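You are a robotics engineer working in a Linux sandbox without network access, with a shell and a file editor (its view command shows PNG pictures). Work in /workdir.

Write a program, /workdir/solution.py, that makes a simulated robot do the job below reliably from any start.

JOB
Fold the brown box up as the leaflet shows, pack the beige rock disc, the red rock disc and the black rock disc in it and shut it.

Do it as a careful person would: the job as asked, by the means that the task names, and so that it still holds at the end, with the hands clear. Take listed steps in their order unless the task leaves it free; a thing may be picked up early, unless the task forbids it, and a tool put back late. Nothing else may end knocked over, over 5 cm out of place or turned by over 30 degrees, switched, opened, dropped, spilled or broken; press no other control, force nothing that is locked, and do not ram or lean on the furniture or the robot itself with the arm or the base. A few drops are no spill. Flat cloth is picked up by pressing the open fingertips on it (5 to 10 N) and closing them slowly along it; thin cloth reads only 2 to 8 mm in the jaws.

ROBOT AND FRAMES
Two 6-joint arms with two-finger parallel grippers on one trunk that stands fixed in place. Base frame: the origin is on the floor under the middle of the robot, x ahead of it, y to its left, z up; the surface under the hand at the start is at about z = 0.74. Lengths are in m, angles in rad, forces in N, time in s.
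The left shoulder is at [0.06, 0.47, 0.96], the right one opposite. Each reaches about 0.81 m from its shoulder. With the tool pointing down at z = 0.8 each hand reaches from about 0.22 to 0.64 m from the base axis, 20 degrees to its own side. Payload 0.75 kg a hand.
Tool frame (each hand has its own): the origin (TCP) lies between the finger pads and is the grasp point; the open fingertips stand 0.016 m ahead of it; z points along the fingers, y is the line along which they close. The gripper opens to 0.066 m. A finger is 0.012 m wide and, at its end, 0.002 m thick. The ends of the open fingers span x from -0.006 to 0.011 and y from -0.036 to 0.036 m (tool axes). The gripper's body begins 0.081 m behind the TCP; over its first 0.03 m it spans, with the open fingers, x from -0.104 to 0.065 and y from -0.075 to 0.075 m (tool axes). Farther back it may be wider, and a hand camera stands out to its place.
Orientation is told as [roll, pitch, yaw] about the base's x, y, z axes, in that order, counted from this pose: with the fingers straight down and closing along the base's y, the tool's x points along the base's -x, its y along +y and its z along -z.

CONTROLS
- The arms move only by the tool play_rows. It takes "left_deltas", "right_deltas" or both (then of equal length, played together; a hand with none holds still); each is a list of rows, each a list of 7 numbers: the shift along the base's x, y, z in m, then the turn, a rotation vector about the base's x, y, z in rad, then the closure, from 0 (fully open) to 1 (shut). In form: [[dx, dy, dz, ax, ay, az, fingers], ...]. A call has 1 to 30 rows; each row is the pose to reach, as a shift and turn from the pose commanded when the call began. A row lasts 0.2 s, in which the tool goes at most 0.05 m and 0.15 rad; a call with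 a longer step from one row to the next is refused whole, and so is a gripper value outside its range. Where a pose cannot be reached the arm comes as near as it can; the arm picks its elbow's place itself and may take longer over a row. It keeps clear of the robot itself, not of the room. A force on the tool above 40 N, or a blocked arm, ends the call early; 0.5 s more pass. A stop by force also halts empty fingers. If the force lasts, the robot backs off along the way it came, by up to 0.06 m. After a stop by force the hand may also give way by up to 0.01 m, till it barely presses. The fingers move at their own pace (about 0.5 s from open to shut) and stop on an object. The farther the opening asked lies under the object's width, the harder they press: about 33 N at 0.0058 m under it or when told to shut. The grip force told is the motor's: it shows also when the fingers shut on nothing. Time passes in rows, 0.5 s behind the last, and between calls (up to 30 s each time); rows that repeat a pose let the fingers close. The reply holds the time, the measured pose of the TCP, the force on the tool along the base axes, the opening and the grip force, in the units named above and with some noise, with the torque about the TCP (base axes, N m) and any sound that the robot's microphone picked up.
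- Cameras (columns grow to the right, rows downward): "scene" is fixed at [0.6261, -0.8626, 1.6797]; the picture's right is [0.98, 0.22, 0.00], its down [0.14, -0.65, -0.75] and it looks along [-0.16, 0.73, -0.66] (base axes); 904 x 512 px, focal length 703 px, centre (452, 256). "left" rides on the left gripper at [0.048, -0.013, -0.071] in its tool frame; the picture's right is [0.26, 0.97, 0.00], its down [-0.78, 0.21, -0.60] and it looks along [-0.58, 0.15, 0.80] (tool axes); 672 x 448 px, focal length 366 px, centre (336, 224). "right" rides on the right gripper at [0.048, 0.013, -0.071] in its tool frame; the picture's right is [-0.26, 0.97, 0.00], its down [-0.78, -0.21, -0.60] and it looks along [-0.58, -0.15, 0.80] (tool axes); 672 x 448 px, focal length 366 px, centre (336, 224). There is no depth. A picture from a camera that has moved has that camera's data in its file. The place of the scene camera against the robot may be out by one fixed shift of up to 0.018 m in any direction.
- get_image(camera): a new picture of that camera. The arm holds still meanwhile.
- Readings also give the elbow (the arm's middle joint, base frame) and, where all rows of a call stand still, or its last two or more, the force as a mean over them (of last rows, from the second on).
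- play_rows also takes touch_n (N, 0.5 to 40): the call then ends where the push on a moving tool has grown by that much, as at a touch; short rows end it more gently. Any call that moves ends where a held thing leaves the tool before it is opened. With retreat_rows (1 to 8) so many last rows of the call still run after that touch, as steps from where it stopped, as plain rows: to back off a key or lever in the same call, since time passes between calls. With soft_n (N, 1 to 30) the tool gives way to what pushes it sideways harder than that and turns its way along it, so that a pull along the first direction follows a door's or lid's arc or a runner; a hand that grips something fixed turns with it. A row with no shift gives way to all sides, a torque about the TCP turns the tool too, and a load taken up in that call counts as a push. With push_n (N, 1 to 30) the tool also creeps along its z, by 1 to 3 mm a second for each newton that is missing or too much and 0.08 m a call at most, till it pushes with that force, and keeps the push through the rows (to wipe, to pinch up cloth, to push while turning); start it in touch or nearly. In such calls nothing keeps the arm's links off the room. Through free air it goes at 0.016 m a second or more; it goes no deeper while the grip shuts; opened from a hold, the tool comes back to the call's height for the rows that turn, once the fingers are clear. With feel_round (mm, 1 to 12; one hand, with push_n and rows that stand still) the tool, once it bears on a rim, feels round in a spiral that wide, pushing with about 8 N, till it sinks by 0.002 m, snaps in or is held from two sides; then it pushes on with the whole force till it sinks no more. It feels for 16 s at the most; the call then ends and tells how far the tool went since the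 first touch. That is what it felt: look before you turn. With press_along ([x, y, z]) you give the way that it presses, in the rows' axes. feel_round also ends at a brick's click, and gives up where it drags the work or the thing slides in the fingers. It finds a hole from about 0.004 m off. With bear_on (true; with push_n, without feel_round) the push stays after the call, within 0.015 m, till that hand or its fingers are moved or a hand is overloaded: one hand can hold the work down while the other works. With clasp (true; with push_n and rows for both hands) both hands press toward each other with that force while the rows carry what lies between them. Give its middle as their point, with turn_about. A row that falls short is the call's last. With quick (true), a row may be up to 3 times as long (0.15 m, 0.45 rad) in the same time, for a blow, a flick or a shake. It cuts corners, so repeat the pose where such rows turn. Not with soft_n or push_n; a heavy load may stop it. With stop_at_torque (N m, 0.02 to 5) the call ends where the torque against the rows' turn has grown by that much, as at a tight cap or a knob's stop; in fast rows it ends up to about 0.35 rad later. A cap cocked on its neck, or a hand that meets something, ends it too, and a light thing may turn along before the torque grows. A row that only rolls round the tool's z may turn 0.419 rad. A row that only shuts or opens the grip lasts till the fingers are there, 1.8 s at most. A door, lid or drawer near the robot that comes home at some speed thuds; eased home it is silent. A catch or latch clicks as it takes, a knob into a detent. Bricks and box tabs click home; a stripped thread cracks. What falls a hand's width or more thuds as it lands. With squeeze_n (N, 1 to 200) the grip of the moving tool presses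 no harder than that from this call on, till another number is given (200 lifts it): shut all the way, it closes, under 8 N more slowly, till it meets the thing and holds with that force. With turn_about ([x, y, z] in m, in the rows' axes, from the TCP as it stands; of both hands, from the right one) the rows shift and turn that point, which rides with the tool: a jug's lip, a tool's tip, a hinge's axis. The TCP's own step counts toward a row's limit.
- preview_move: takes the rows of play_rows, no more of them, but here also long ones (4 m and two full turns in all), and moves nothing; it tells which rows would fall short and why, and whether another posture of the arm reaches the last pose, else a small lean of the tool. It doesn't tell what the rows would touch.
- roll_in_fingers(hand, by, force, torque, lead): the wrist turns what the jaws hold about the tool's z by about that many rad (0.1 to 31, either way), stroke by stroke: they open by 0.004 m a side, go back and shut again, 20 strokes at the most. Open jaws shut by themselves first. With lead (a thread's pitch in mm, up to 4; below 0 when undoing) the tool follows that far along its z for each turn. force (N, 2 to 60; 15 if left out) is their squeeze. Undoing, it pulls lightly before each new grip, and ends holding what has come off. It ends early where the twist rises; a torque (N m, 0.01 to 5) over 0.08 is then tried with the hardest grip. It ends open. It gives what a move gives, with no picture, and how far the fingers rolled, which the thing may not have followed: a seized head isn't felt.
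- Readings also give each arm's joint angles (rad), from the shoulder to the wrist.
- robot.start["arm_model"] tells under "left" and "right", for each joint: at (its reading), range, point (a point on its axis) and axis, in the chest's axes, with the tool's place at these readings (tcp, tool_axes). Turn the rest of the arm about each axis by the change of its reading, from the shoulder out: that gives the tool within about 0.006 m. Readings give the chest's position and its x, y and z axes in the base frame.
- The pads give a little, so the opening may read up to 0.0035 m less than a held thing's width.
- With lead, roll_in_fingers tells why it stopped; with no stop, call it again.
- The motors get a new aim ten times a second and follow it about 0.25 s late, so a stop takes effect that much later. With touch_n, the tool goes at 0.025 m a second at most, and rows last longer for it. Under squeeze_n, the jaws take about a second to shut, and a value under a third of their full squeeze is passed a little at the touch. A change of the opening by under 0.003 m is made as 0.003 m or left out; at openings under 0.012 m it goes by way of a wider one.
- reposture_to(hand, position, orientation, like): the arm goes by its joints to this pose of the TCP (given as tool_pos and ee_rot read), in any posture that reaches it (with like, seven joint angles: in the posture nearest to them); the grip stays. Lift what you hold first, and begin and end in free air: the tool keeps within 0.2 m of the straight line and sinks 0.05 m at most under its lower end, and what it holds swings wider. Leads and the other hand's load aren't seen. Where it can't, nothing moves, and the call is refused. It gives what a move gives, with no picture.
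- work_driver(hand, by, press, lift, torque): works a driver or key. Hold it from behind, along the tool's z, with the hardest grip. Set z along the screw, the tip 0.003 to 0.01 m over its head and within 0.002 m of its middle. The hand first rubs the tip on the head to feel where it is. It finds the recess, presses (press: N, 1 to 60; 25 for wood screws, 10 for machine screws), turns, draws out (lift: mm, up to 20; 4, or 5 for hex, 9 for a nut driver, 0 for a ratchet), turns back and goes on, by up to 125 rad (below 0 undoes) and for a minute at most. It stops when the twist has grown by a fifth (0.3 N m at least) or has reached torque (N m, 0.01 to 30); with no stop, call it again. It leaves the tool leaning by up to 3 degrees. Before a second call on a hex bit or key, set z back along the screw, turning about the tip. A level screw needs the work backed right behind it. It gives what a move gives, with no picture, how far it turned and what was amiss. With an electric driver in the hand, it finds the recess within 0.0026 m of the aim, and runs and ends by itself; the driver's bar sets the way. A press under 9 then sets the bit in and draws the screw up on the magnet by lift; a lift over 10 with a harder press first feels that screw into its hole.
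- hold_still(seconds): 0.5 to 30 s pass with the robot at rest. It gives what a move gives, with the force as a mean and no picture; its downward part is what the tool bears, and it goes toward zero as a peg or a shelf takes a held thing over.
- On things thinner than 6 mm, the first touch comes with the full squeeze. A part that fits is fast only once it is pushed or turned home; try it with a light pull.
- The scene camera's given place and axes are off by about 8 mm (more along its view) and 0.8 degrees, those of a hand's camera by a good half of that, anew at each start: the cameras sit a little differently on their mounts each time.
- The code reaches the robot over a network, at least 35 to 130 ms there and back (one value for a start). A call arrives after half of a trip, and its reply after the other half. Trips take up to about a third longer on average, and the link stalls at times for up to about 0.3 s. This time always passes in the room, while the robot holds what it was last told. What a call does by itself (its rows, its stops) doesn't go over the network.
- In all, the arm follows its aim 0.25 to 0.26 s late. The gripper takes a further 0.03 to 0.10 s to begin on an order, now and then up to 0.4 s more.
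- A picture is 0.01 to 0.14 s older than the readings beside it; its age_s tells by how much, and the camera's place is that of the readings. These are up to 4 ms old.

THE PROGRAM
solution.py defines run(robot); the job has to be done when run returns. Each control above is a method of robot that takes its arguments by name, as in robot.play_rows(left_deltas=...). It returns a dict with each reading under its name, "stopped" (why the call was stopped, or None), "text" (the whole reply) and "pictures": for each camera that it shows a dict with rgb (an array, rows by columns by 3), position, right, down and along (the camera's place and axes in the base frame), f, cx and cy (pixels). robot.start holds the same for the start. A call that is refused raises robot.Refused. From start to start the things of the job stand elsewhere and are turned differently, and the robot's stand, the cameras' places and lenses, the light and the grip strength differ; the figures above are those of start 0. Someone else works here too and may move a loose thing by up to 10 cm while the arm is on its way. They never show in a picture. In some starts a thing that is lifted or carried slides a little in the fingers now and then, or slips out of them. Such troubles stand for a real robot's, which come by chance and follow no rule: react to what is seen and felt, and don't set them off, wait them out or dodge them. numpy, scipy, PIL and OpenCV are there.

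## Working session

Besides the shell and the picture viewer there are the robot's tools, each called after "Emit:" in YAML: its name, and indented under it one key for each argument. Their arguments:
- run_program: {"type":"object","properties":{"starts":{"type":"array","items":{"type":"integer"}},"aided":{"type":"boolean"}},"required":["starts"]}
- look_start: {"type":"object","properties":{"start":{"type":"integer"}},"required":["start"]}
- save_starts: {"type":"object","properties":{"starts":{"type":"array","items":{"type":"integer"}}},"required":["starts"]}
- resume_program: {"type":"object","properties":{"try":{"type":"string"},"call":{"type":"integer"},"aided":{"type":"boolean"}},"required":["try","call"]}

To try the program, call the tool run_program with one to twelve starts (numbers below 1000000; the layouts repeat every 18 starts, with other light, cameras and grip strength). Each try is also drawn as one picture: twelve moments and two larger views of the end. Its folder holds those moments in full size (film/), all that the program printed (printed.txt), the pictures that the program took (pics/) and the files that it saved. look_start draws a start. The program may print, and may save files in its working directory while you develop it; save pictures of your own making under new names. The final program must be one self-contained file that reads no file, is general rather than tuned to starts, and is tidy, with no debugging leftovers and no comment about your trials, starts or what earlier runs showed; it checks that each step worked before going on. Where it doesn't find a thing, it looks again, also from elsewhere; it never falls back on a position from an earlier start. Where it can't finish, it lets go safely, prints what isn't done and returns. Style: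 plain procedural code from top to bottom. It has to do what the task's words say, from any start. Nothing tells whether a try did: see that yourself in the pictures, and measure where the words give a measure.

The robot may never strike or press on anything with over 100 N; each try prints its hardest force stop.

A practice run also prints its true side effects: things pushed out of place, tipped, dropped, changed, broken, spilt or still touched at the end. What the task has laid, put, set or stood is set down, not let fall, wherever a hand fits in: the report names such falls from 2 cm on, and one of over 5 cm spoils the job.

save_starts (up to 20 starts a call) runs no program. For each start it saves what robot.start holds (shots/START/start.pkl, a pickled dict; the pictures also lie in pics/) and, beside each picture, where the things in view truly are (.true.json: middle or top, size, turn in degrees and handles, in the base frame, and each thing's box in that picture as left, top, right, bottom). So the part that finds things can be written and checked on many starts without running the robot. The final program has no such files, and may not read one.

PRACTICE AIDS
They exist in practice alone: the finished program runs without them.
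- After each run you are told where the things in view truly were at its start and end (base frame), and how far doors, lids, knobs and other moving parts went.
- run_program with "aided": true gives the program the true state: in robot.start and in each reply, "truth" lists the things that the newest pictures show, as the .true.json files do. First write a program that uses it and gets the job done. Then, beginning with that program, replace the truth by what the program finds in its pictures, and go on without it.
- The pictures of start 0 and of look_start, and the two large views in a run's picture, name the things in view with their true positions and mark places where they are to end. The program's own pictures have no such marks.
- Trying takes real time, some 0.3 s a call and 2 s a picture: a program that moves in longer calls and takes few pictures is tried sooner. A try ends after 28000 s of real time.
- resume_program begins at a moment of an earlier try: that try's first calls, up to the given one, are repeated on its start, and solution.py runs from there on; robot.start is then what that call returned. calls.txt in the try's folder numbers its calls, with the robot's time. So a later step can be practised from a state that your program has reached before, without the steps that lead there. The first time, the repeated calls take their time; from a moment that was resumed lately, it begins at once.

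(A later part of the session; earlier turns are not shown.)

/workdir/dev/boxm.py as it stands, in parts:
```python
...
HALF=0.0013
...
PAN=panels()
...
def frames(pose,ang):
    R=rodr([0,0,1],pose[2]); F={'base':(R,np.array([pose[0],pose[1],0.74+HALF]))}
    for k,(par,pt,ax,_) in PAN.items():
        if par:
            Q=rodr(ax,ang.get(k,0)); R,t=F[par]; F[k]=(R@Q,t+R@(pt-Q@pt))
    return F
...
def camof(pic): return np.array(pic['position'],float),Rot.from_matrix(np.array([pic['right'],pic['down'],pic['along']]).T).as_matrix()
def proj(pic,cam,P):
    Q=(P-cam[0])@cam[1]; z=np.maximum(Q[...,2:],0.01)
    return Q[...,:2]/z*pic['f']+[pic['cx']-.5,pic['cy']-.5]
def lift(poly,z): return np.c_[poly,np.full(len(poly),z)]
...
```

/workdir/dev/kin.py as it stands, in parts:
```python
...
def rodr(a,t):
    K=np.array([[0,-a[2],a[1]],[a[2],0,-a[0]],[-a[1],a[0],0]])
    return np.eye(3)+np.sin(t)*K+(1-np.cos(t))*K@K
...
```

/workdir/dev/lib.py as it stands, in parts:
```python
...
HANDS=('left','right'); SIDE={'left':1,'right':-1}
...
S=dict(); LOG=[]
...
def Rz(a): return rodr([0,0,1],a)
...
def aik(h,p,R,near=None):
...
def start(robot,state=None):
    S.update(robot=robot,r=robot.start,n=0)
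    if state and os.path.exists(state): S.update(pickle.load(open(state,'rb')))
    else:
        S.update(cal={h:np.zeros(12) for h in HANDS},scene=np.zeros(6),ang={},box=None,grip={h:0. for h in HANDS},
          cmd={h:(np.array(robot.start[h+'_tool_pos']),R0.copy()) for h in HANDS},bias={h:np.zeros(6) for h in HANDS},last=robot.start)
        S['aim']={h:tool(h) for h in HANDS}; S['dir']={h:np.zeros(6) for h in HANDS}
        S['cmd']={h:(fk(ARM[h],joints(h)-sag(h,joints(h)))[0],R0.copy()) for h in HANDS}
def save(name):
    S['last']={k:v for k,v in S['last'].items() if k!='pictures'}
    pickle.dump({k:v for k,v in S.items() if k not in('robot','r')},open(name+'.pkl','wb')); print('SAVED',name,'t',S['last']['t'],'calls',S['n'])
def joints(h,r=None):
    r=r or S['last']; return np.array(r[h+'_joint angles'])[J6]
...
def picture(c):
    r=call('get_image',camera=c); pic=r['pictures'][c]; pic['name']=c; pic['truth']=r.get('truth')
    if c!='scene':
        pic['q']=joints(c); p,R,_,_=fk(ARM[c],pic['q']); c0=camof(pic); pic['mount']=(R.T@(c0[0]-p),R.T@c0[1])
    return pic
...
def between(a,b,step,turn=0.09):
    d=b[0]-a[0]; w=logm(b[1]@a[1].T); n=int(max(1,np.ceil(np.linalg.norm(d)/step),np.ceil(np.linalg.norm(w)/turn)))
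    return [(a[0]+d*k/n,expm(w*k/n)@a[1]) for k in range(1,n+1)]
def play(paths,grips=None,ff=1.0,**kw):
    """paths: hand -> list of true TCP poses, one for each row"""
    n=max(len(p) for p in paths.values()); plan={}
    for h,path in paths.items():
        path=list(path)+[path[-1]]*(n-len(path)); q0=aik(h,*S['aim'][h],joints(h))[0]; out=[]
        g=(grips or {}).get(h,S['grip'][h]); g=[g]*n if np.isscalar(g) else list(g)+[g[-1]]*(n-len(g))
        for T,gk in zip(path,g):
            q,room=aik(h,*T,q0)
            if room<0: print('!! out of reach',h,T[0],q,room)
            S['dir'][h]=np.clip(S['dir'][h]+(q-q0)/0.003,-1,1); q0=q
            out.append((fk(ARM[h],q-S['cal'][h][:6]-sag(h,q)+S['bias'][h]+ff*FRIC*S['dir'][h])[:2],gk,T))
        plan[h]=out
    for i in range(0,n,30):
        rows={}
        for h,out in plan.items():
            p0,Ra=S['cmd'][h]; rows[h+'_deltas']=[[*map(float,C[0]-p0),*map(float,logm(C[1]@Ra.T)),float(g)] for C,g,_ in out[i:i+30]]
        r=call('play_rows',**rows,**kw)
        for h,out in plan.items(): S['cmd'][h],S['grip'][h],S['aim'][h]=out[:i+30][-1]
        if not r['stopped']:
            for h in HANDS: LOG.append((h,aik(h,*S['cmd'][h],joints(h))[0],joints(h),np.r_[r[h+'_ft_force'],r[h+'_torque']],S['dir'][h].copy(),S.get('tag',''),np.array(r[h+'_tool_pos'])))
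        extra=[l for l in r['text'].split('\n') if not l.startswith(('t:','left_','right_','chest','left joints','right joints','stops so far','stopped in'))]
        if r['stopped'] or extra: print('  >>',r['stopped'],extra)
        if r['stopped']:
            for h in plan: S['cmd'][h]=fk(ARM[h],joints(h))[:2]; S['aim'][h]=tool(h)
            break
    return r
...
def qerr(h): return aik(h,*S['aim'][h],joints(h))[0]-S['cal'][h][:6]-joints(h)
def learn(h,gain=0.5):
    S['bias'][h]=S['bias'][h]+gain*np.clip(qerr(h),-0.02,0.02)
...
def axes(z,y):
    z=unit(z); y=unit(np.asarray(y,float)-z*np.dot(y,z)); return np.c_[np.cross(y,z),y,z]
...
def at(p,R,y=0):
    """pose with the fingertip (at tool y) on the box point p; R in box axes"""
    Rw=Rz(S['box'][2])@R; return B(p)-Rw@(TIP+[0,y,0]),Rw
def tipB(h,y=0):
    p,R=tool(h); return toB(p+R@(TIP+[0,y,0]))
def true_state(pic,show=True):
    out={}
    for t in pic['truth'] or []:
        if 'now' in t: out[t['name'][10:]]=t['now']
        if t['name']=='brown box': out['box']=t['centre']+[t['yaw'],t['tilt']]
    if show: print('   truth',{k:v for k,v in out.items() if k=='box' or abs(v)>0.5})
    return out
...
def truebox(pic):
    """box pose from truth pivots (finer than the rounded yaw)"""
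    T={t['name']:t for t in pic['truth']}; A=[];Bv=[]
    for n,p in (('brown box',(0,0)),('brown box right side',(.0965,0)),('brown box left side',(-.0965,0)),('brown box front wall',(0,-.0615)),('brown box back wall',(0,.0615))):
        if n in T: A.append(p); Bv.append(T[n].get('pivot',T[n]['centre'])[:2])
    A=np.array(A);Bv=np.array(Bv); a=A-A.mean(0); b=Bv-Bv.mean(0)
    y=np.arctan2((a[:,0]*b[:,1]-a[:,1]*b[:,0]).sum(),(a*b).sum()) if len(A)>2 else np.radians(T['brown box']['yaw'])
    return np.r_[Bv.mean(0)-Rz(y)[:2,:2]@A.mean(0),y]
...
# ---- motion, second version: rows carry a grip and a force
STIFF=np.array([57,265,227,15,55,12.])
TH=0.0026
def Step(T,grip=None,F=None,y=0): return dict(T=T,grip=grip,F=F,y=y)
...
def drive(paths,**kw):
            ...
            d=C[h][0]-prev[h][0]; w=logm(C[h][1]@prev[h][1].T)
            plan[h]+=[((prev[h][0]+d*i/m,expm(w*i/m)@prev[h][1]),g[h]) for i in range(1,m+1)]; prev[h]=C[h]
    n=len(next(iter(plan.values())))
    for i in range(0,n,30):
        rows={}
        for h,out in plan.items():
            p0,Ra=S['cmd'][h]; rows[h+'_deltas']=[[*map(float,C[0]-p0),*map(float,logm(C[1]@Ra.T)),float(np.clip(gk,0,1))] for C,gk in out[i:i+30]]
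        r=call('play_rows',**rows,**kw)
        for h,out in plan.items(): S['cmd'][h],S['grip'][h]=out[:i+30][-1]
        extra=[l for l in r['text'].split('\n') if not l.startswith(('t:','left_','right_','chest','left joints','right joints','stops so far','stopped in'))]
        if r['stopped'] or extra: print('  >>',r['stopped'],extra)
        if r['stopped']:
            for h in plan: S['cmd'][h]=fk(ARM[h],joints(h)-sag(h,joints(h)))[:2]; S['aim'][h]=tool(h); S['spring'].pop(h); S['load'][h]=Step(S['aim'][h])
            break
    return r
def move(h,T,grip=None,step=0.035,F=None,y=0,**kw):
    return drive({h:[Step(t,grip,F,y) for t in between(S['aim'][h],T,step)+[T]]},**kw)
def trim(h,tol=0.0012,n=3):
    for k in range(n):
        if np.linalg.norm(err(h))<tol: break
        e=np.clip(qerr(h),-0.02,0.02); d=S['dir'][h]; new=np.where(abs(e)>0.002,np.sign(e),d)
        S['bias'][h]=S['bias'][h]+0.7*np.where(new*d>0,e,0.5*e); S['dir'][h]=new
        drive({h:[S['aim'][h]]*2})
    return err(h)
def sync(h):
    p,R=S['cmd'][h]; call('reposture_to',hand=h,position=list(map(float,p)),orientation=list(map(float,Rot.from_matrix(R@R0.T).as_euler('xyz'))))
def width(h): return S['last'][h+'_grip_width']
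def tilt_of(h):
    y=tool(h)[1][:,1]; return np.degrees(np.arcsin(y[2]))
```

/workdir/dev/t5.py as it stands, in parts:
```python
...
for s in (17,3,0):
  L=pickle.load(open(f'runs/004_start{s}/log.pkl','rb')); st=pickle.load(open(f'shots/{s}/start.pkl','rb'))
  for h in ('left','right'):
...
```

View /workdir/v/leaf.png

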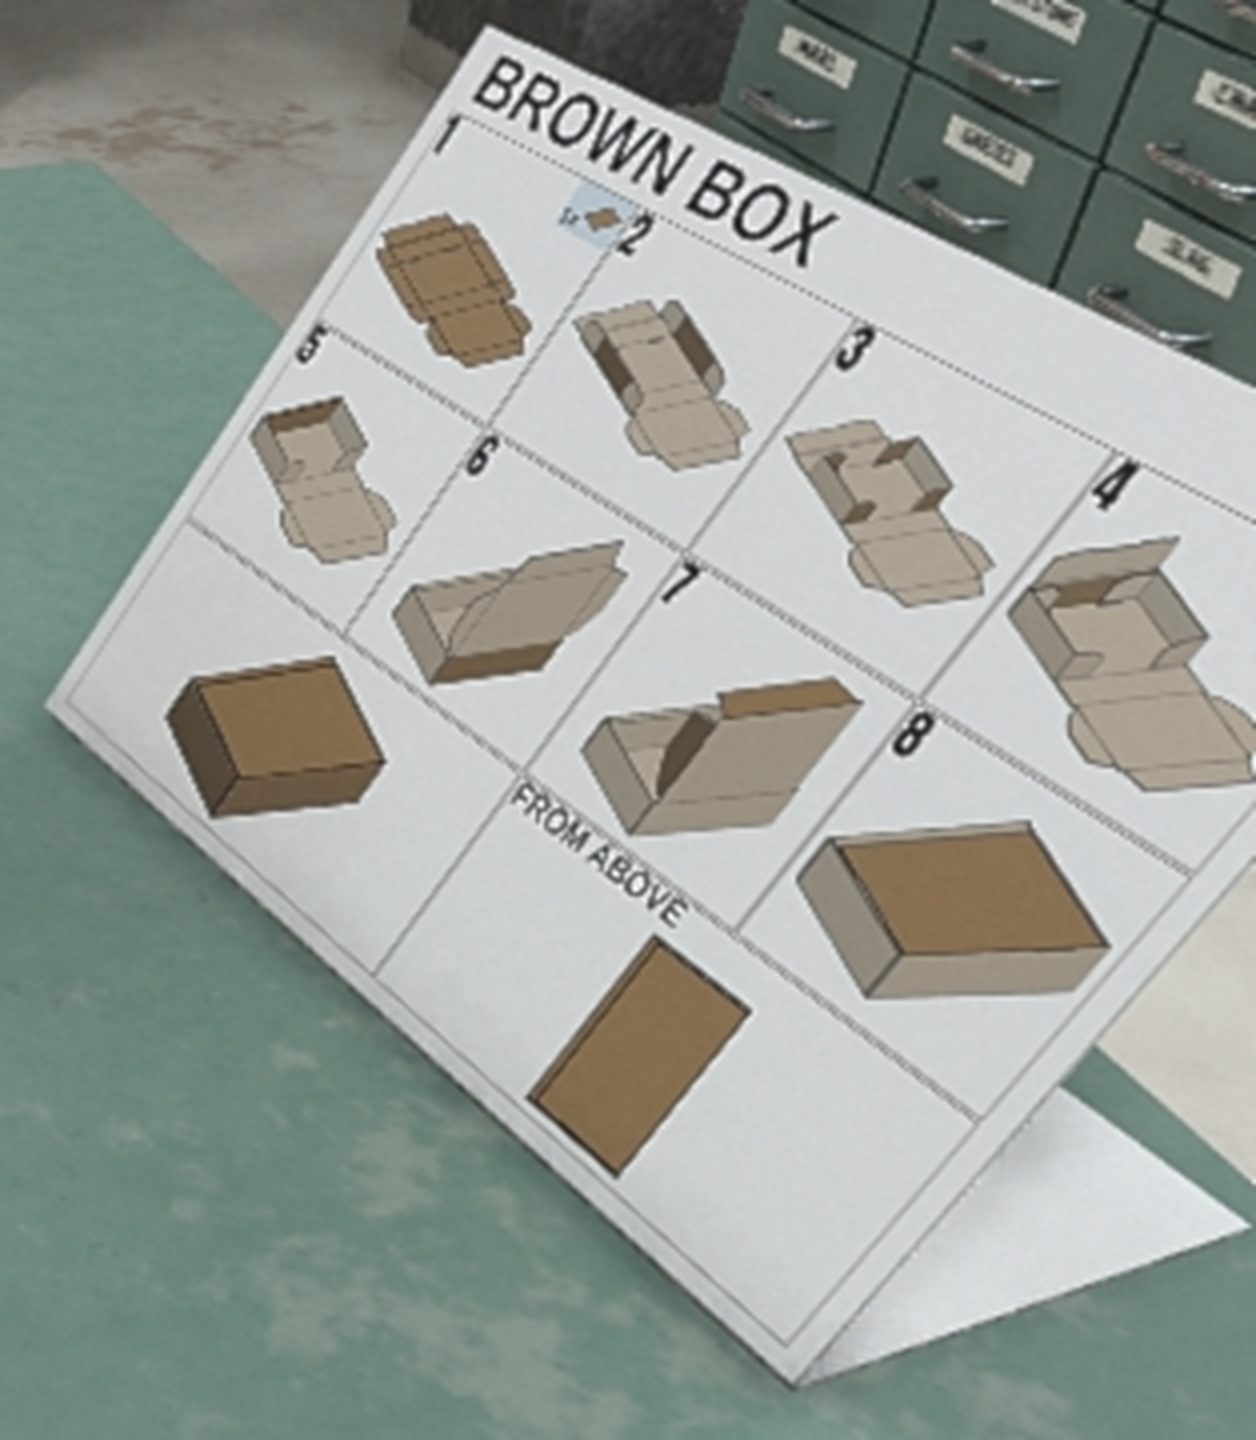

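```bash
cd /workdir; python3 -c "
import json
d=json.load(open('shots/17/pics/000_scene.true.json'))
for t in (d if isinstance(d,list) else d.get('things',d)): print(t)
"; cat dev/t8.py; cat last.sh
```

```text
{'name': 'brown box', 'centre': [0.323, 0.096, 0.741], 'size': [0.193, 0.123, 0.003], 'yaw': -53.0, 'tilt': 0, 'foot_top_z': [0.74, 0.743], 'box': [367, 182, 456, 292]}
{'name': 'rock disc', 'centre': [0.495, -0.156, 0.753], 'size': [0.042, 0.042, 0.018], 'yaw': -60.0, 'tilt': 0, 'foot_top_z': [0.744, 0.762], 'box': [384, 411, 420, 450]}
{'name': 'brown box inside', 'top': [0.325, 0.097, 0.743], 'size': [0.166, 0.086], 'yaw': -53.0}
{'name': 'rock disc', 'centre': [0.552, -0.099, 0.753], 'size': [0.042, 0.042, 0.018], 'yaw': -45.0, 'tilt': 0, 'foot_top_z': [0.744, 0.762], 'box': [450, 399, 485, 438]}
{'name': 'rock disc', 'centre': [0.608, -0.043, 0.753], 'size': [0.042, 0.042, 0.018], 'yaw': -30.0, 'tilt': 0, 'foot_top_z': [0.744, 0.762], 'box': [514, 388, 549, 425]}
{'name': 'brown box back wall', 'centre': [0.39, 0.147, 0.741], 'moves': 'turns', 'axis': [0.61, -0.8, 0.0], 'pivot': [0.372, 0.134, 0.741], 'now': -0.0, 'shut_open': [90.0, 0.0], 'box': [448, 181, 488, 288]}
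{'name': 'brown box front wall', 'centre': [0.257, 0.046, 0.741], 'moves': 'turns', 'axis': [-0.61, 0.8, 0.0], 'pivot': [0.275, 0.059, 0.741], 'now': -0.0, 'shut_open': [90.0, 0.0], 'box': [335, 184, 368, 294]}
{'name': 'brown box right side', 'centre': [0.395, 0.002, 0.741], 'moves': 'turns', 'axis': [-0.8, -0.61, 0.0], 'pivot': [0.382, 0.019, 0.741], 'now': 0.0, 'shut_open': [90.0, 0.0], 'box': [368, 287, 456, 319]}
{'name': 'brown box wall top', 'centre': [0.237, 0.031, 0.741], 'moves': 'turns', 'axis': [-0.61, 0.8, 0.0], 'pivot': [0.24, 0.033, 0.741], 'now': -0.0, 'shut_open': [90.0, 0.0], 'box': [331, 188, 339, 292]}
{'name': 'brown box right front ear', 'centre': [0.327, -0.049, 0.741], 'handles': [[0.308, -0.059, 0.741]], 'moves': 'turns', 'axis': [-0.61, 0.8, 0.0], 'pivot': [0.349, -0.034, 0.741], 'now': -0.0, 'shut_open': [90.0, 0.0], 'box': [327, 293, 369, 319]}
{'name': 'brown box right back ear', 'centre': [0.461, 0.053, 0.741], 'handles': [[0.473, 0.067, 0.741]], 'moves': 'turns', 'axis': [0.61, -0.8, 0.0], 'pivot': [0.442, 0.037, 0.741], 'now': 0.0, 'shut_open': [90.0, 0.0], 'box': [454, 287, 492, 313]}
{'name': 'brown box left side', 'centre': [0.252, 0.19, 0.741], 'moves': 'turns', 'axis': [0.8, 0.61, 0.0], 'pivot': [0.265, 0.173, 0.741], 'now': 0.0, 'shut_open': [90.0, 0.0], 'box': [369, 161, 446, 185]}
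{'name': 'brown box inner wall', 'centre': [0.218, 0.016, 0.741], 'handles': [[0.208, 0.008, 0.741]], 'moves': 'turns', 'axis': [-0.61, 0.8, 0.0], 'pivot': [0.235, 0.029, 0.741], 'now': 0.0, 'shut_open': [90.0, 0.0], 'box': [299, 188, 335, 292]}
{'name': 'brown box lid', 'centre': [0.452, 0.194, 0.741], 'moves': 'turns', 'axis': [0.61, -0.8, 0.0], 'pivot': [0.407, 0.16, 0.741], 'now': -0.0, 'shut_open': [90.0, 0.0], 'box': [476, 180, 567, 284]}
{'name': 'brown box left back ear', 'centre': [0.318, 0.24, 0.741], 'handles': [[0.337, 0.244, 0.741]], 'moves': 'turns', 'axis': [0.61, -0.8, 0.0], 'pivot': [0.298, 0.226, 0.741], 'now': 0.0, 'shut_open': [90.0, 0.0], 'box': [444, 161, 478, 181]}
{'name': 'brown box left front ear', 'centre': [0.184, 0.138, 0.741], 'handles': [[0.173, 0.119, 0.741]], 'moves': 'turns', 'axis': [-0.61, 0.8, 0.0], 'pivot': [0.205, 0.155, 0.741], 'now': -0.0, 'shut_open': [90.0, 0.0], 'box': [333, 165, 370, 186]}
import sys,json,glob; sys.path.insert(0,'/workdir/dev')
from lib import *
LAY={}
for s in range(18):
    T={}; discs=[]
    for f in sorted(glob.glob(f'shots/{s}/pics/*.true.json')):
        for t in json.load(open(f))['things']:
            if t['name']=='rock disc':
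                if not any(np.allclose(t['centre'],d,atol=2e-3) for d in discs): discs.append(t['centre'])
            else: T[t['name']]=t
    if 'brown box' in T: b=T['brown box']; S['box']=np.array([*b['centre'][:2],np.radians(b['yaw'])])
    else:
        print(s,'no box',list(T)); 
        k=[k for k in T if k.startswith('brown box ') and 'pivot' in T[k]]; print([(n,T[n]['pivot'],T[n]['axis']) for n in k][:3]); continue
    tr=T.get('disc tray'); 
    D=np.array([toB(np.array(d))[:2] for d in discs])*1e3
    lf=T.get('disc box leaflet')
    LAY[s]=dict(box=S['box'].copy(),discs=discs,tray=tr,leaf=lf)
    dr=lambda p:np.hypot(*(B(p)[:2]-[0.06,-0.47])); dl=lambda p:np.hypot(*(B(p)[:2]-[0.06,0.47]))
    print(s,np.round(S['box'][:2],3),round(np.degrees(S['box'][2])),'xear %.3f xfront %.3f'%(B([-.1,-.114,0])[0],B([0,-.155,0])[0]),'dR edge %.2f hold %.2f flap %.2f'%(dr([.14,0,0]),dr([.04,0,0]),dr([0.05,.252,0])),'dL edge %.2f lid %.2f'%(dl([-.14,0,0]),dl([0,.25,0])),'discs',D.round().astype(int).tolist(),'leaf',None if lf is None else ((toB(np.array(lf['centre']))[:2]*1e3).round(),round(lf['yaw']-np.degrees(S['box'][2]))))
print(lf)
pickle.dump(LAY,open('dev/lay.pkl','wb'))
#!/bin/sh
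cat $(ls -d /workdir/runs/* | tail -1)/printed.txt
```

```bash
cd /workdir; python3 - <<'E'
s=open('dev/lib.py').read()
s=s.replace("""        for h,out in plan.items(): S['cmd'][h],S['grip'][h]=out[:i+30][-1]
""","""        for h,out in plan.items(): S['cmd'][h],S['grip'][h]=out[:i+30][-1]
        if not r['stopped']:
            for h in plan: LOG.append((h,aik(h,*S['cmd'][h],joints(h))[0],joints(h),np.r_[r[h+'_ft_force'],r[h+'_torque']],S['dir'][h].copy(),S.get('tag',''),np.array(r[h+'_tool_pos'])))
""")
s=s.replace("STIFF=np.array([57,265,227,15,55,12.])","STIFF=np.array([57,265,227,50,55,25.])")
open('dev/lib.py','w').write(s)
E
cat > dev/ops.py <<'E'
from lib import *
UP=np.array([0,0,1.])
CREASE={'left':([-0.0965,0,0],[-1,0,0],0.0433),'right':([0.0965,0,0],[1,0,0],0.0433),
 'left wing':([-0.092,0.173,0],[-1,0,0],0.0349),'right wing':([0.092,0.173,0],[1,0,0],0.0349),
 'flap':([0,0.218,0],[0,1,0],0.0345),'inner':([0.053,-0.1114,0],[0,-1,0],0.0442)}
def plane_pose(c,x,z,t,y,s,psi=0):
    """fingertip (tool offset y outward) at x outside the crease and z over the table; t: lean inward"""
    hinge,out=np.array(c[0],float),np.array(c[1],float); t=np.radians(t)
    u=out*np.cos(t)+UP*np.sin(t); zz=out*np.sin(t)-UP*np.cos(t)
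    R=rodr(u,np.radians(psi))@axes(zz,s*u)
    return at(hinge+out*x+UP*z,R,s*y)
def path_cost(h,Ts,q=None):
    q=joints(h) if q is None else q; cost=0; q=aik(h,*Ts[0])[0]; q0=q
    for T in Ts[1:]:
        q1,room=aik(h,*T,q); cost+=((q1-q)**2).sum()*10+10*max(0,0.15-room); q=q1
    return cost+0.1*abs(q0[5])+0.2*abs(q0[3])
def angles(cam='scene'):
    pic=picture(cam); st=true_state(pic,False)
    if any(t['name']=='brown box' for t in pic['truth']): S['box']=truebox(pic)
    return {k:v for k,v in st.items() if k!='box' and abs(v)>0.5}
def rep(h,tag,c=None,s=1,cam=None):
    w=width(h); st=angles(cam) if cam else ''
    f=(lambda p:np.array([(p-np.array(c[0]))@np.array(c[1]),p[2]])*1e3) if c else (lambda p:p*1e3)
    print(S['n'],tag,'in',f(tipB(h,-s*w/2)).round(1),'out',f(tipB(h,s*w/2)).round(1),'w %.1f'%(w*1e3),'t %.1f'%(s*tilt_of(h)),'F',(Rz(-S['box'][2])@S['last'][h+'_ft_force']).round(0),(qerr(h)*1e3).round(0),st)
def pinch_lift(h,name,N=18,H=10,top=50,t0=-3.0):
    c=CREASE[name]; L=c[2]; a=0.061-L
    P=lambda t,w,z=TH,s=1,psi=0:plane_pose(c,-a-0.001,z,t,-(w/2+(0.002 if t>0 else 0.001)),s,psi)
    s,psi=min(((s,psi) for s in (1,-1) for psi in range(-8,9)),key=lambda k:path_cost(h,[P(t,0.06,TH,*k) for t in range(0,40,4)])+0.02*abs(k[1]))
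    print(name,'s',s,'psi',psi)
    Q=lambda t,w,z=TH:P(t,w,z,s,psi); y=lambda w:-s*w/2
    move(h,Q(t0,OPEN,0.08),0); angles(); move(h,Q(t0,OPEN,0.012),step=0.02); learn(h); trim(h)
    F=np.array([0,0,-N]); T=Q(t0,OPEN)
    drive({h:[Step(t) for t in between(S['aim'][h],T,0.003)]+[Step(T,0,F*k,y(OPEN)) for k in (0.3,0.6,1,1)]}); rep(h,'down',c,s)
    drive({h:[Step(Q(t0,0.06),1,F,y(0.06))]*5},squeeze_n=H); rep(h,'sqz',c,s)
    a1=width(h)-L; rows=[]
    for th in np.radians(np.r_[2,4,7,np.arange(10,top+.1,4)]):
        e=np.array([a1+L*np.cos(th),L*np.sin(th)-TH]); w=np.linalg.norm(e); t=np.degrees(np.arctan2(e[1],e[0])); rows.append(Step(Q(t,w),1,F,y(w)))
    drive({h:rows}); rep(h,'top w=%.1f'%(w*1e3),c,s,'scene'); ok=width(h)>w-0.008
    drive({h:[Step(Q(t,w),1,F,y(w))]+[Step(Q(t*k,OPEN),0,F*0.6,y(OPEN)) for k in (1,0.9,0.7,0.5,0.3)]},squeeze_n=200)
    move(h,Q(5,OPEN,0.06),0)
    return ok
def grip_turn(h,name,th0,top=138,e0=52,deep=0.020):
    c=CREASE[name]; L=c[2]; r=L-deep
    def held(th,s,psi,lift=0.0015):
        a=np.radians(th); return plane_pose(c,r*np.cos(a),HALF+lift+r*np.sin(a),th-90,0,s,psi)
    s,psi=min(((s,psi) for s in (1,-1) for psi in np.arange(-10,10.1,0.5)),key=lambda k:path_cost(h,[held(t,*k) for t in range(e0,top,4)])+0.02*abs(k[1]))
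    print(name,'s',s,'psi',psi,[aik(h,*held(t,s,psi))[0].round(2) for t in (e0,top)])
    w=0.026; g=1-w/OPEN; a=np.radians(th0); e=np.radians(e0)
    edge=np.array([L*np.cos(a),L*np.sin(a)]); z0=0.004; x0=edge[0]-(edge[1]-z0)/np.tan(e)
    U=lambda x,z,w=w:plane_pose(c,x,z,e0-90,w/2,s,psi)
    move(h,U(x0+0.04,0.06),g); move(h,U(x0+0.014,0.012),step=0.02); learn(h); trim(h); 
    drive({h:[U(x0+0.010,z0),U(x0+0.005,z0),U(x0+0.002,z0),U(x0+0.002,z0)]}); rep(h,'under',c,s,'scene')
    T=held(e0,s,psi); tip=np.array([r*np.cos(e)+HALF*np.sin(e),HALF+0.0015+r*np.sin(e)-HALF*np.cos(e)]); rows=[]
    for k in np.linspace(0,1,7)[1:]:
        p=np.array([x0,z0])*(1-k)+tip*k; wk=w*(1-k)+TH*k; rows.append(Step(U(*p,wk),1-wk/OPEN))
    drive({h:rows+[Step(T,1)]*3},squeeze_n=20); rep(h,'held',c,s,'scene')
    drive({h:[held(t,s,psi) for t in np.arange(e0,top+.1,(top-e0)/18)]+[held(top,s,psi)]}); rep(h,'top',c,s,'scene'); print(joints(h))
    rest=0.6*(top-16)
    drive({h:[held(t,s,psi) for t in np.linspace(top,rest,14)]})
    drive({h:[Step(held(rest,s,psi),0.6)]*3},squeeze_n=200)
    p,R=S['aim'][h]; move(h,(p-R[:,2]*0.05,R)); rep(h,'free',c,s,'scene')
E
cat > solution.py <<'E'
import sys; sys.path.insert(0,'/workdir/dev')
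from ops import *
def run(robot):
    start(robot,'/workdir/runs/007_start17/cal.pkl')
    for h in HANDS: sync(h); S['bias'][h]*=0
    for n in ('left','right'):
        if pinch_lift('left',n):
            th=angles().get(n+' side',20); print('rest',th); grip_turn('left',n,th)
    save('sides'); pickle.dump(LOG,open('log.pkl','wb'))
E
```

```text
(no output)
```

Emit:
resume_program:
  try: "runs/007_start17"
  call: 28
  aided: true

```text
start 17: the program ran to its end; ended at 103 s after 43 calls; force stops 0; side effects: none; picture: runs/021_start17/film.png
truly, at the start (base frame, m): brown box middle [0.323, 0.096, 0.741], turned -53.0 degrees; rock disc middle [0.495, -0.156, 0.753], turned -60.0 degrees; brown box inside top [0.325, 0.097, 0.743], turned -53.0 degrees; rock disc middle [0.552, -0.099, 0.753], turned -45.0 degrees; rock disc middle [0.608, -0.043, 0.753], turned -30.0 degrees; brown box back wall middle [0.39, 0.147, 0.741], turned to -0.0 degrees (shut 90.0, open 0.0); brown box front wall middle [0.257, 0.046, 0.741], turned to -0.0 degrees (shut 90.0, open 0.0); brown box right side middle [0.395, 0.002, 0.741], turned to 0.0 degrees (shut 90.0, open 0.0); brown box wall top middle [0.237, 0.031, 0.741], turned to -0.0 degrees (shut 90.0, open 0.0); brown box right front ear middle [0.327, -0.049, 0.741], turned to -0.0 degrees (shut 90.0, open 0.0); brown box right back ear middle [0.461, 0.053, 0.741], turned to 0.0 degrees (shut 90.0, open 0.0); brown box left side middle [0.252, 0.19, 0.741], turned to 0.0 degrees (shut 90.0, open 0.0); brown box inner wall middle [0.218, 0.016, 0.741], turned to 0.0 degrees (shut 90.0, open 0.0); brown box lid middle [0.452, 0.194, 0.741], turned to -0.0 degrees (shut 90.0, open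 0.0); brown box left back ear middle [0.318, 0.24, 0.741], turned to 0.0 degrees (shut 90.0, open 0.0); brown box left front ear middle [0.184, 0.138, 0.741], turned to -0.0 degrees (shut 90.0, open 0.0)
truly, at the end (base frame, m): brown box middle [0.312, 0.122, 0.742], turned -56.0 degrees; rock disc middle [0.495, -0.156, 0.753], turned -60.0 degrees; rock disc middle [0.552, -0.099, 0.753], turned -45.0 degrees; rock disc middle [0.608, -0.043, 0.753], turned -30.0 degrees; brown box right side middle [0.378, 0.024, 0.742], turned to 0.1 degrees (shut 90.0, open 0.0); brown box right back ear middle [0.447, 0.071, 0.742], turned to 0.1 degrees (shut 90.0, open 0.0); brown box right front ear middle [0.308, -0.023, 0.742], turned to 0.1 degrees (shut 90.0, open 0.0); brown box back wall middle [0.381, 0.169, 0.742], turned to 0.0 degrees (shut 90.0, open 0.0); brown box front wall middle [0.243, 0.076, 0.742], turned to 0.3 degrees (shut 90.0, open 0.0); brown box right lid wing middle [0.508, 0.125, 0.742], turned to 0.0 degrees (shut 90.0, open 0.0); brown box wall top middle [0.223, 0.062, 0.742], turned to -0.0 degrees (shut 90.0, open 0.0); brown box inner wall middle [0.202, 0.048, 0.742], turned to -0.0 degrees (shut 90.0, open 0.0); brown box lid middle [0.446, 0.212, 0.742], turned to -0.0 degrees (shut 90.0, open 0.0); brown box left side middle [0.247, 0.22, 0.747], turned to 14.3 degrees (shut 90.0, open 0.0); disc tray middle [0.552, -0.099, 0.744], turned -45.0 degrees; brown box left front ear middle [0.176, 0.172, 0.747], turned to 0.7 degrees (shut 90.0, open 0.0)
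truly, parts that move: brown box back wall turns from 90 (shut) to 0 (open) degrees: -0 at the start, -0 to 0.1 on the way, 0 at the end; brown box front wall turns from 90 (shut) to 0 (open) degrees: -0 at the start, -0 to 1 on the way, 0.3 at the end; brown box right side turns from 90 (shut) to 0 (open) degrees: 0 at the start, 0 to 0.1 on the way, 0.1 at the end; brown box wall top turns from 90 (shut) to 0 (open) degrees: -0 at the start, -0 to -0 on the way, -0 at the end; brown box right front ear turns from 90 (shut) to 0 (open) degrees: -0 at the start, -0 to 0.1 on the way, 0.1 at the end; brown box right back ear turns from 90 (shut) to 0 (open) degrees: 0 at the start, 0 to 0.1 on the way, 0.1 at the end; brown box left side turns from 90 (shut) to 0 (open) degrees: 0 at the start, 0 to 53 on the way, 14.3 at the end; brown box inner wall turns from 90 (shut) to 0 (open) degrees: 0 at the start, 0 to 0 on the way, -0 at the end
0.0007 1.5444 1.5841] -0.056954705438149844
!! out of reach left [ 0.405  -0.0123  0.7662] [0.9497 1.2787 0.3709 0.0007 1.5444 1.5841] -0.056954705438149844
!! out of reach left [ 0.405  -0.0123  0.7662] [0.9497 1.2787 0.3709 0.0007 1.5444 1.5841] -0.056954705438149844
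!! out of reach left [ 0.405  -0.0123  0.7662] [0.9497 1.2787 0.3709 0.0007 1.5444 1.5841] -0.056954705438149844
!! out of reach left [ 0.405  -0.0123  0.7662] [0.9497 1.2787 0.3709 0.0007 1.5444 1.5841] -0.056954705438149844
!! out of reach left [ 0.405  -0.0123  0.7638] [0.9497 1.2822 0.3716 0.0007 1.5401 1.5841] -0.060517781192926945
!! out of reach left [ 0.405  -0.0123  0.7615] [0.9497 1.286  0.3719 0.0007 1.5361 1.5841] -0.0642525197367092
!! out of reach left [ 0.405  -0.0123  0.7591] [0.9497 1.2899 0.3719 0.0007 1.5322 1.5841] -0.06815786844815297
!! out of reach left [ 0.405  -0.0123  0.7568] [0.9497 1.2939 0.3715 0.0007 1.5285 1.5841] -0.07223377271582154
!! out of reach left [ 0.405  -0.0123  0.7568] [0.9497 1.2939 0.3715 0.0007 1.5285 1.5841] -0.07223377271582154
!! out of reach left [ 0.405  -0.0123  0.7568] [0.9497 1.2939 0.3715 0.0007 1.5285 1.5841] -0.07223377271582154
!! out of reach left [ 0.405  -0.0123  0.7568] [0.9497 1.2939 0.3715 0.0007 1.5285 1.5841] -0.07223377271582154
!! out of reach left [ 0.405  -0.0123  0.7568] [0.9497 1.2939 0.3715 0.0007 1.5285 1.5841] -0.07223377271582154
66 down in [-42.6  10.4] out [21.9  2.6] w 65.0 t -7.0 F [ 7. -1. 26.] [ -16.  128. -247.   96.   49.    2.] 
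!! out of reach left [ 0.4032 -0.0099  0.757 ] [0.9497 1.2492 0.4615 0.0007 1.4833 1.5842] -0.02746295763909301
!! out of reach left [ 0.4032 -0.0099  0.757 ] [0.9497 1.2492 0.4615 0.0007 1.4833 1.5842] -0.02746295763909301
!! out of reach left [ 0.4032 -0.0099  0.757 ] [0.9497 1.2492 0.4615 0.0007 1.4833 1.5842] -0.02746295763909301
!! out of reach left [ 0.4032 -0.0099  0.757 ] [0.9497 1.2492 0.4615 0.0007 1.4833 1.5842] -0.02746295763909301
!! out of reach left [ 0.4032 -0.0099  0.757 ] [0.9497 1.2492 0.4615 0.0007 1.4833 1.5842] -0.02746295763909301
67 sqz in [-35.6   7.5] out [10.9  2. ] w 46.9 t -6.7 F [11. -1. 12.] [ -17.  102. -201.   96.   32.   -5.] 
69 top w=43.8 in [-15.2   3.1] out [-15.2   3.1] w 0.0 t 36.2 F [5. 0. 4.] [  -27.    30.   -59.  1651.  -252. -1653.] {'left side': 14.2}
  >> None ['left hand out of reach, approached as far as the arm can: row 1 (row 1: joint 6 at its end (1 is at the shoulder); short by 0.023 m and 0.017 rad)']
SAVED sides t 103.4 calls 71
```

```bash
cd /workdir; grep -v '^!!' runs/021_start17/printed.txt | cut -c1-260
```

```text
left s -1 psi 0
37 down in [-16.1   2.9] out [48.  -0.2] w 64.2 t -2.7 F [10. -1. 18.] [ 0.  1.  2. -0. -8.  1.] 
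38 sqz in [-14.3   2.6] out [45.7  0.2] w 60.0 t -2.3 F [-2. -0. 24.] [ -0.   3.  -3.   4. -12.  -1.] 
40 top w=54.0 in [-16.1   3.3] out [28.1 34. ] w 53.8 t 34.7 F [-10.   1.  24.] [-2.  0. -5.  7. -0. -4.] {'left side': 53.0, 'left front ear': -5.3}
rest 14.2
left s -1 psi -10.0 [array([ 1.15,  0.37,  2.5 , -2.41,  0.46,  1.07]), array([ 1.03,  1.11,  0.94, -0.11,  1.93, -1.55])]
  >> None ["left hand out of reach, approached as far as the arm can: row 7 (row 7: the arm would meet the robot's body; short by 0.008 m and 0.105 rad)"]
  >> None ["left hand out of reach, approached as far as the arm can: row 2 (row 2: the arm would meet the robot's body; short by 0.005 m and 0.0 rad)"]
  >> None ["left hand out of reach, approached as far as the arm can: row 1 (row 1: the arm would meet the robot's body; short by 0.016 m and 0.035 rad)"]
  >> None ["left hand out of reach, approached as far as the arm can: row 1 (row 1: the arm would meet the robot's body; short by 0.008 m and 0.017 rad)"]
  >> None ["left hand out of reach, approached as far as the arm can: row 1 (row 1: the arm would meet the robot's body; short by 0.008 m and 0.017 rad)"]
  >> None ["left hand out of reach, approached as far as the arm can: row 1 (row 1: the arm would meet the robot's body; short by 0.01 m and 0.017 rad)"]
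50 under in [25.7 50.5] out [49.4 40. ] w 26.0 t -23.8 F [-3. -0.  1.] [   74.   205.   109. -1499.   306.  1600.] {'left side': 14.2, 'left front ear': 0.8, 'front wall': 0.9, 'left lid wing': 1.0}
52 held in [20.1 55.8] out [20.1 55.8] w 0.0 t -24.1 F [ 2.  0. -3.] [   68.   180.   129.  1504.  -707. -1417.] {'left side': 14.2, 'left front ear': 0.8, 'front wall': 0.9, 'left lid wing': 1.0}
  >> None ['left hand out of reach, approached as far as the arm can: row 18 (row 18: joint 5 at its end (1 is at the shoulder); short by 0.003 m and 0.035 rad)']
54 top in [-3.2 65.8] out [-3.2 65.8] w 0.0 t 57.3 F [-9.  1.  2.] [  -3.  -28.  101.   15. -275.  -93.] {'left side': 14.2, 'left front ear': 0.8, 'front wall': 0.9, 'left lid wing': 1.0}
[ 1.028  1.133  0.85  -0.115  2.185 -1.491]
58 free in [ 28.9 106.5] out [ 54.7 103.4] w 26.0 t -6.8 F [ 5. -0. -3.] [  50.   70.   91. -253. -289.  275.] {'left side': 14.2, 'left front ear': 0.8, 'front wall': 0.9, 'left lid wing': 1.0}
right s -1 psi 0
  >> None ['left hand out of reach, approached as far as the arm can: row 4 (row 4: joint 2 at its end (1 is at the shoulder); short by 0.003 m and 0.035 rad)']
66 down in [-42.6  10.4] out [21.9  2.6] w 65.0 t -7.0 F [ 7. -1. 26.] [ -16.  128. -247.   96.   49.    2.] 
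67 sqz in [-35.6   7.5] out [10.9  2. ] w 46.9 t -6.7 F [11. -1. 12.] [ -17.  102. -201.   96.   32.   -5.] 
69 top w=43.8 in [-15.2   3.1] out [-15.2   3.1] w 0.0 t 36.2 F [5. 0. 4.] [  -27.    30.   -59.  1651.  -252. -1653.] {'left side': 14.2}
  >> None ['left hand out of reach, approached as far as the arm can: row 1 (row 1: joint 6 at its end (1 is at the shoulder); short by 0.023 m and 0.017 rad)']
SAVED sides t 103.4 calls 71
```

View /workdir/runs/021_start17/film.png

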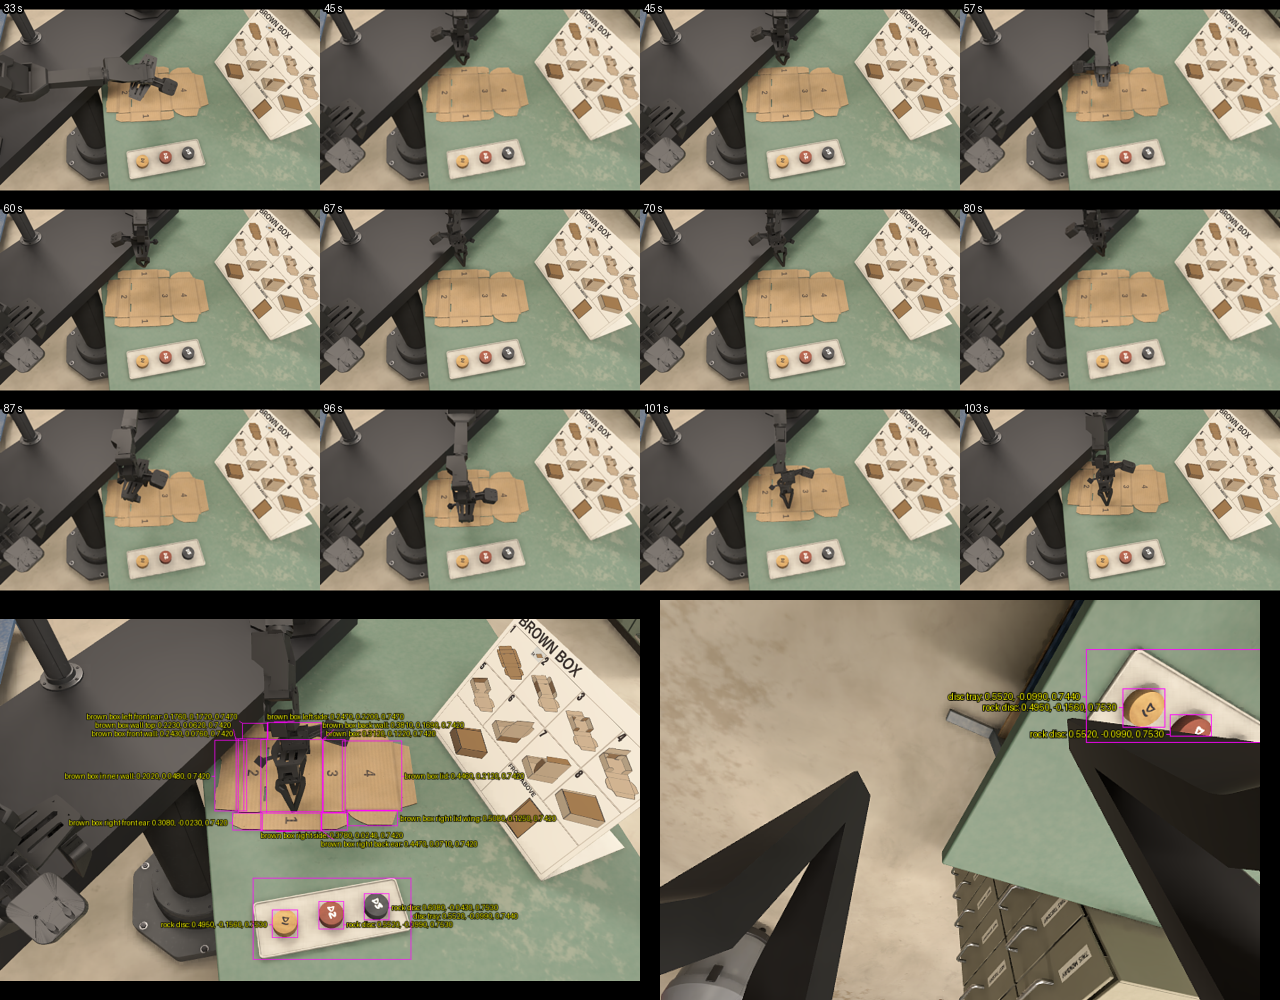

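```bash
cd /workdir; cat > dev/t20.py <<'E'
import sys,json,glob; sys.path.insert(0,'/workdir/dev')
from lib import *
LAY=pickle.load(open('dev/lay.pkl','rb'))
sc=330; tiles=[]
xs=np.arange(0.95,-0.05,-1/sc); ys=np.arange(0.75,-0.5,-1/sc)
def px(p): return (int((0.75-p[1])*sc),int((0.95-p[0])*sc))
for s in range(18):
    st=pickle.load(open(f'shots/{s}/start.pkl','rb')); pic=st['pictures']['scene']
    P=np.stack([*np.meshgrid(xs,ys,indexing='ij'),np.full((len(xs),len(ys)),0.74)],-1)
    uv=proj(pic,camof(pic),P); im=cv2.remap(pic['rgb'],uv[...,0].astype('f4'),uv[...,1].astype('f4'),cv2.INTER_LINEAR)
    if s in LAY:
        F=frames(LAY[s]['box'],{})
        for k,v in PAN.items(): cv2.polylines(im,[np.array([px(p) for p in lift(v[3],0)@F[k][0].T+F[k][1]])],True,(255,255,0),1)
        for d in LAY[s]['discs']: cv2.circle(im,px(d),7,(255,0,0),1)
    for y in (0.47,-0.47): cv2.circle(im,px((0.06,y)),int(0.58*sc),(0,255,255),1)
    cv2.line(im,px((0.178,1)),px((0.178,-1)),(255,0,255),1)
    cv2.putText(im,str(s),(5,20),0,0.7,(255,255,255),2); tiles.append(im)
for k in range(2):
    cv2.imwrite(f'v/top{k}.png',np.vstack([np.hstack(tiles[k*9+i*3:k*9+i*3+3]) for i in range(3)])[...,::-1])
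E
python3 dev/t20.py
```

```text
(no output)
```

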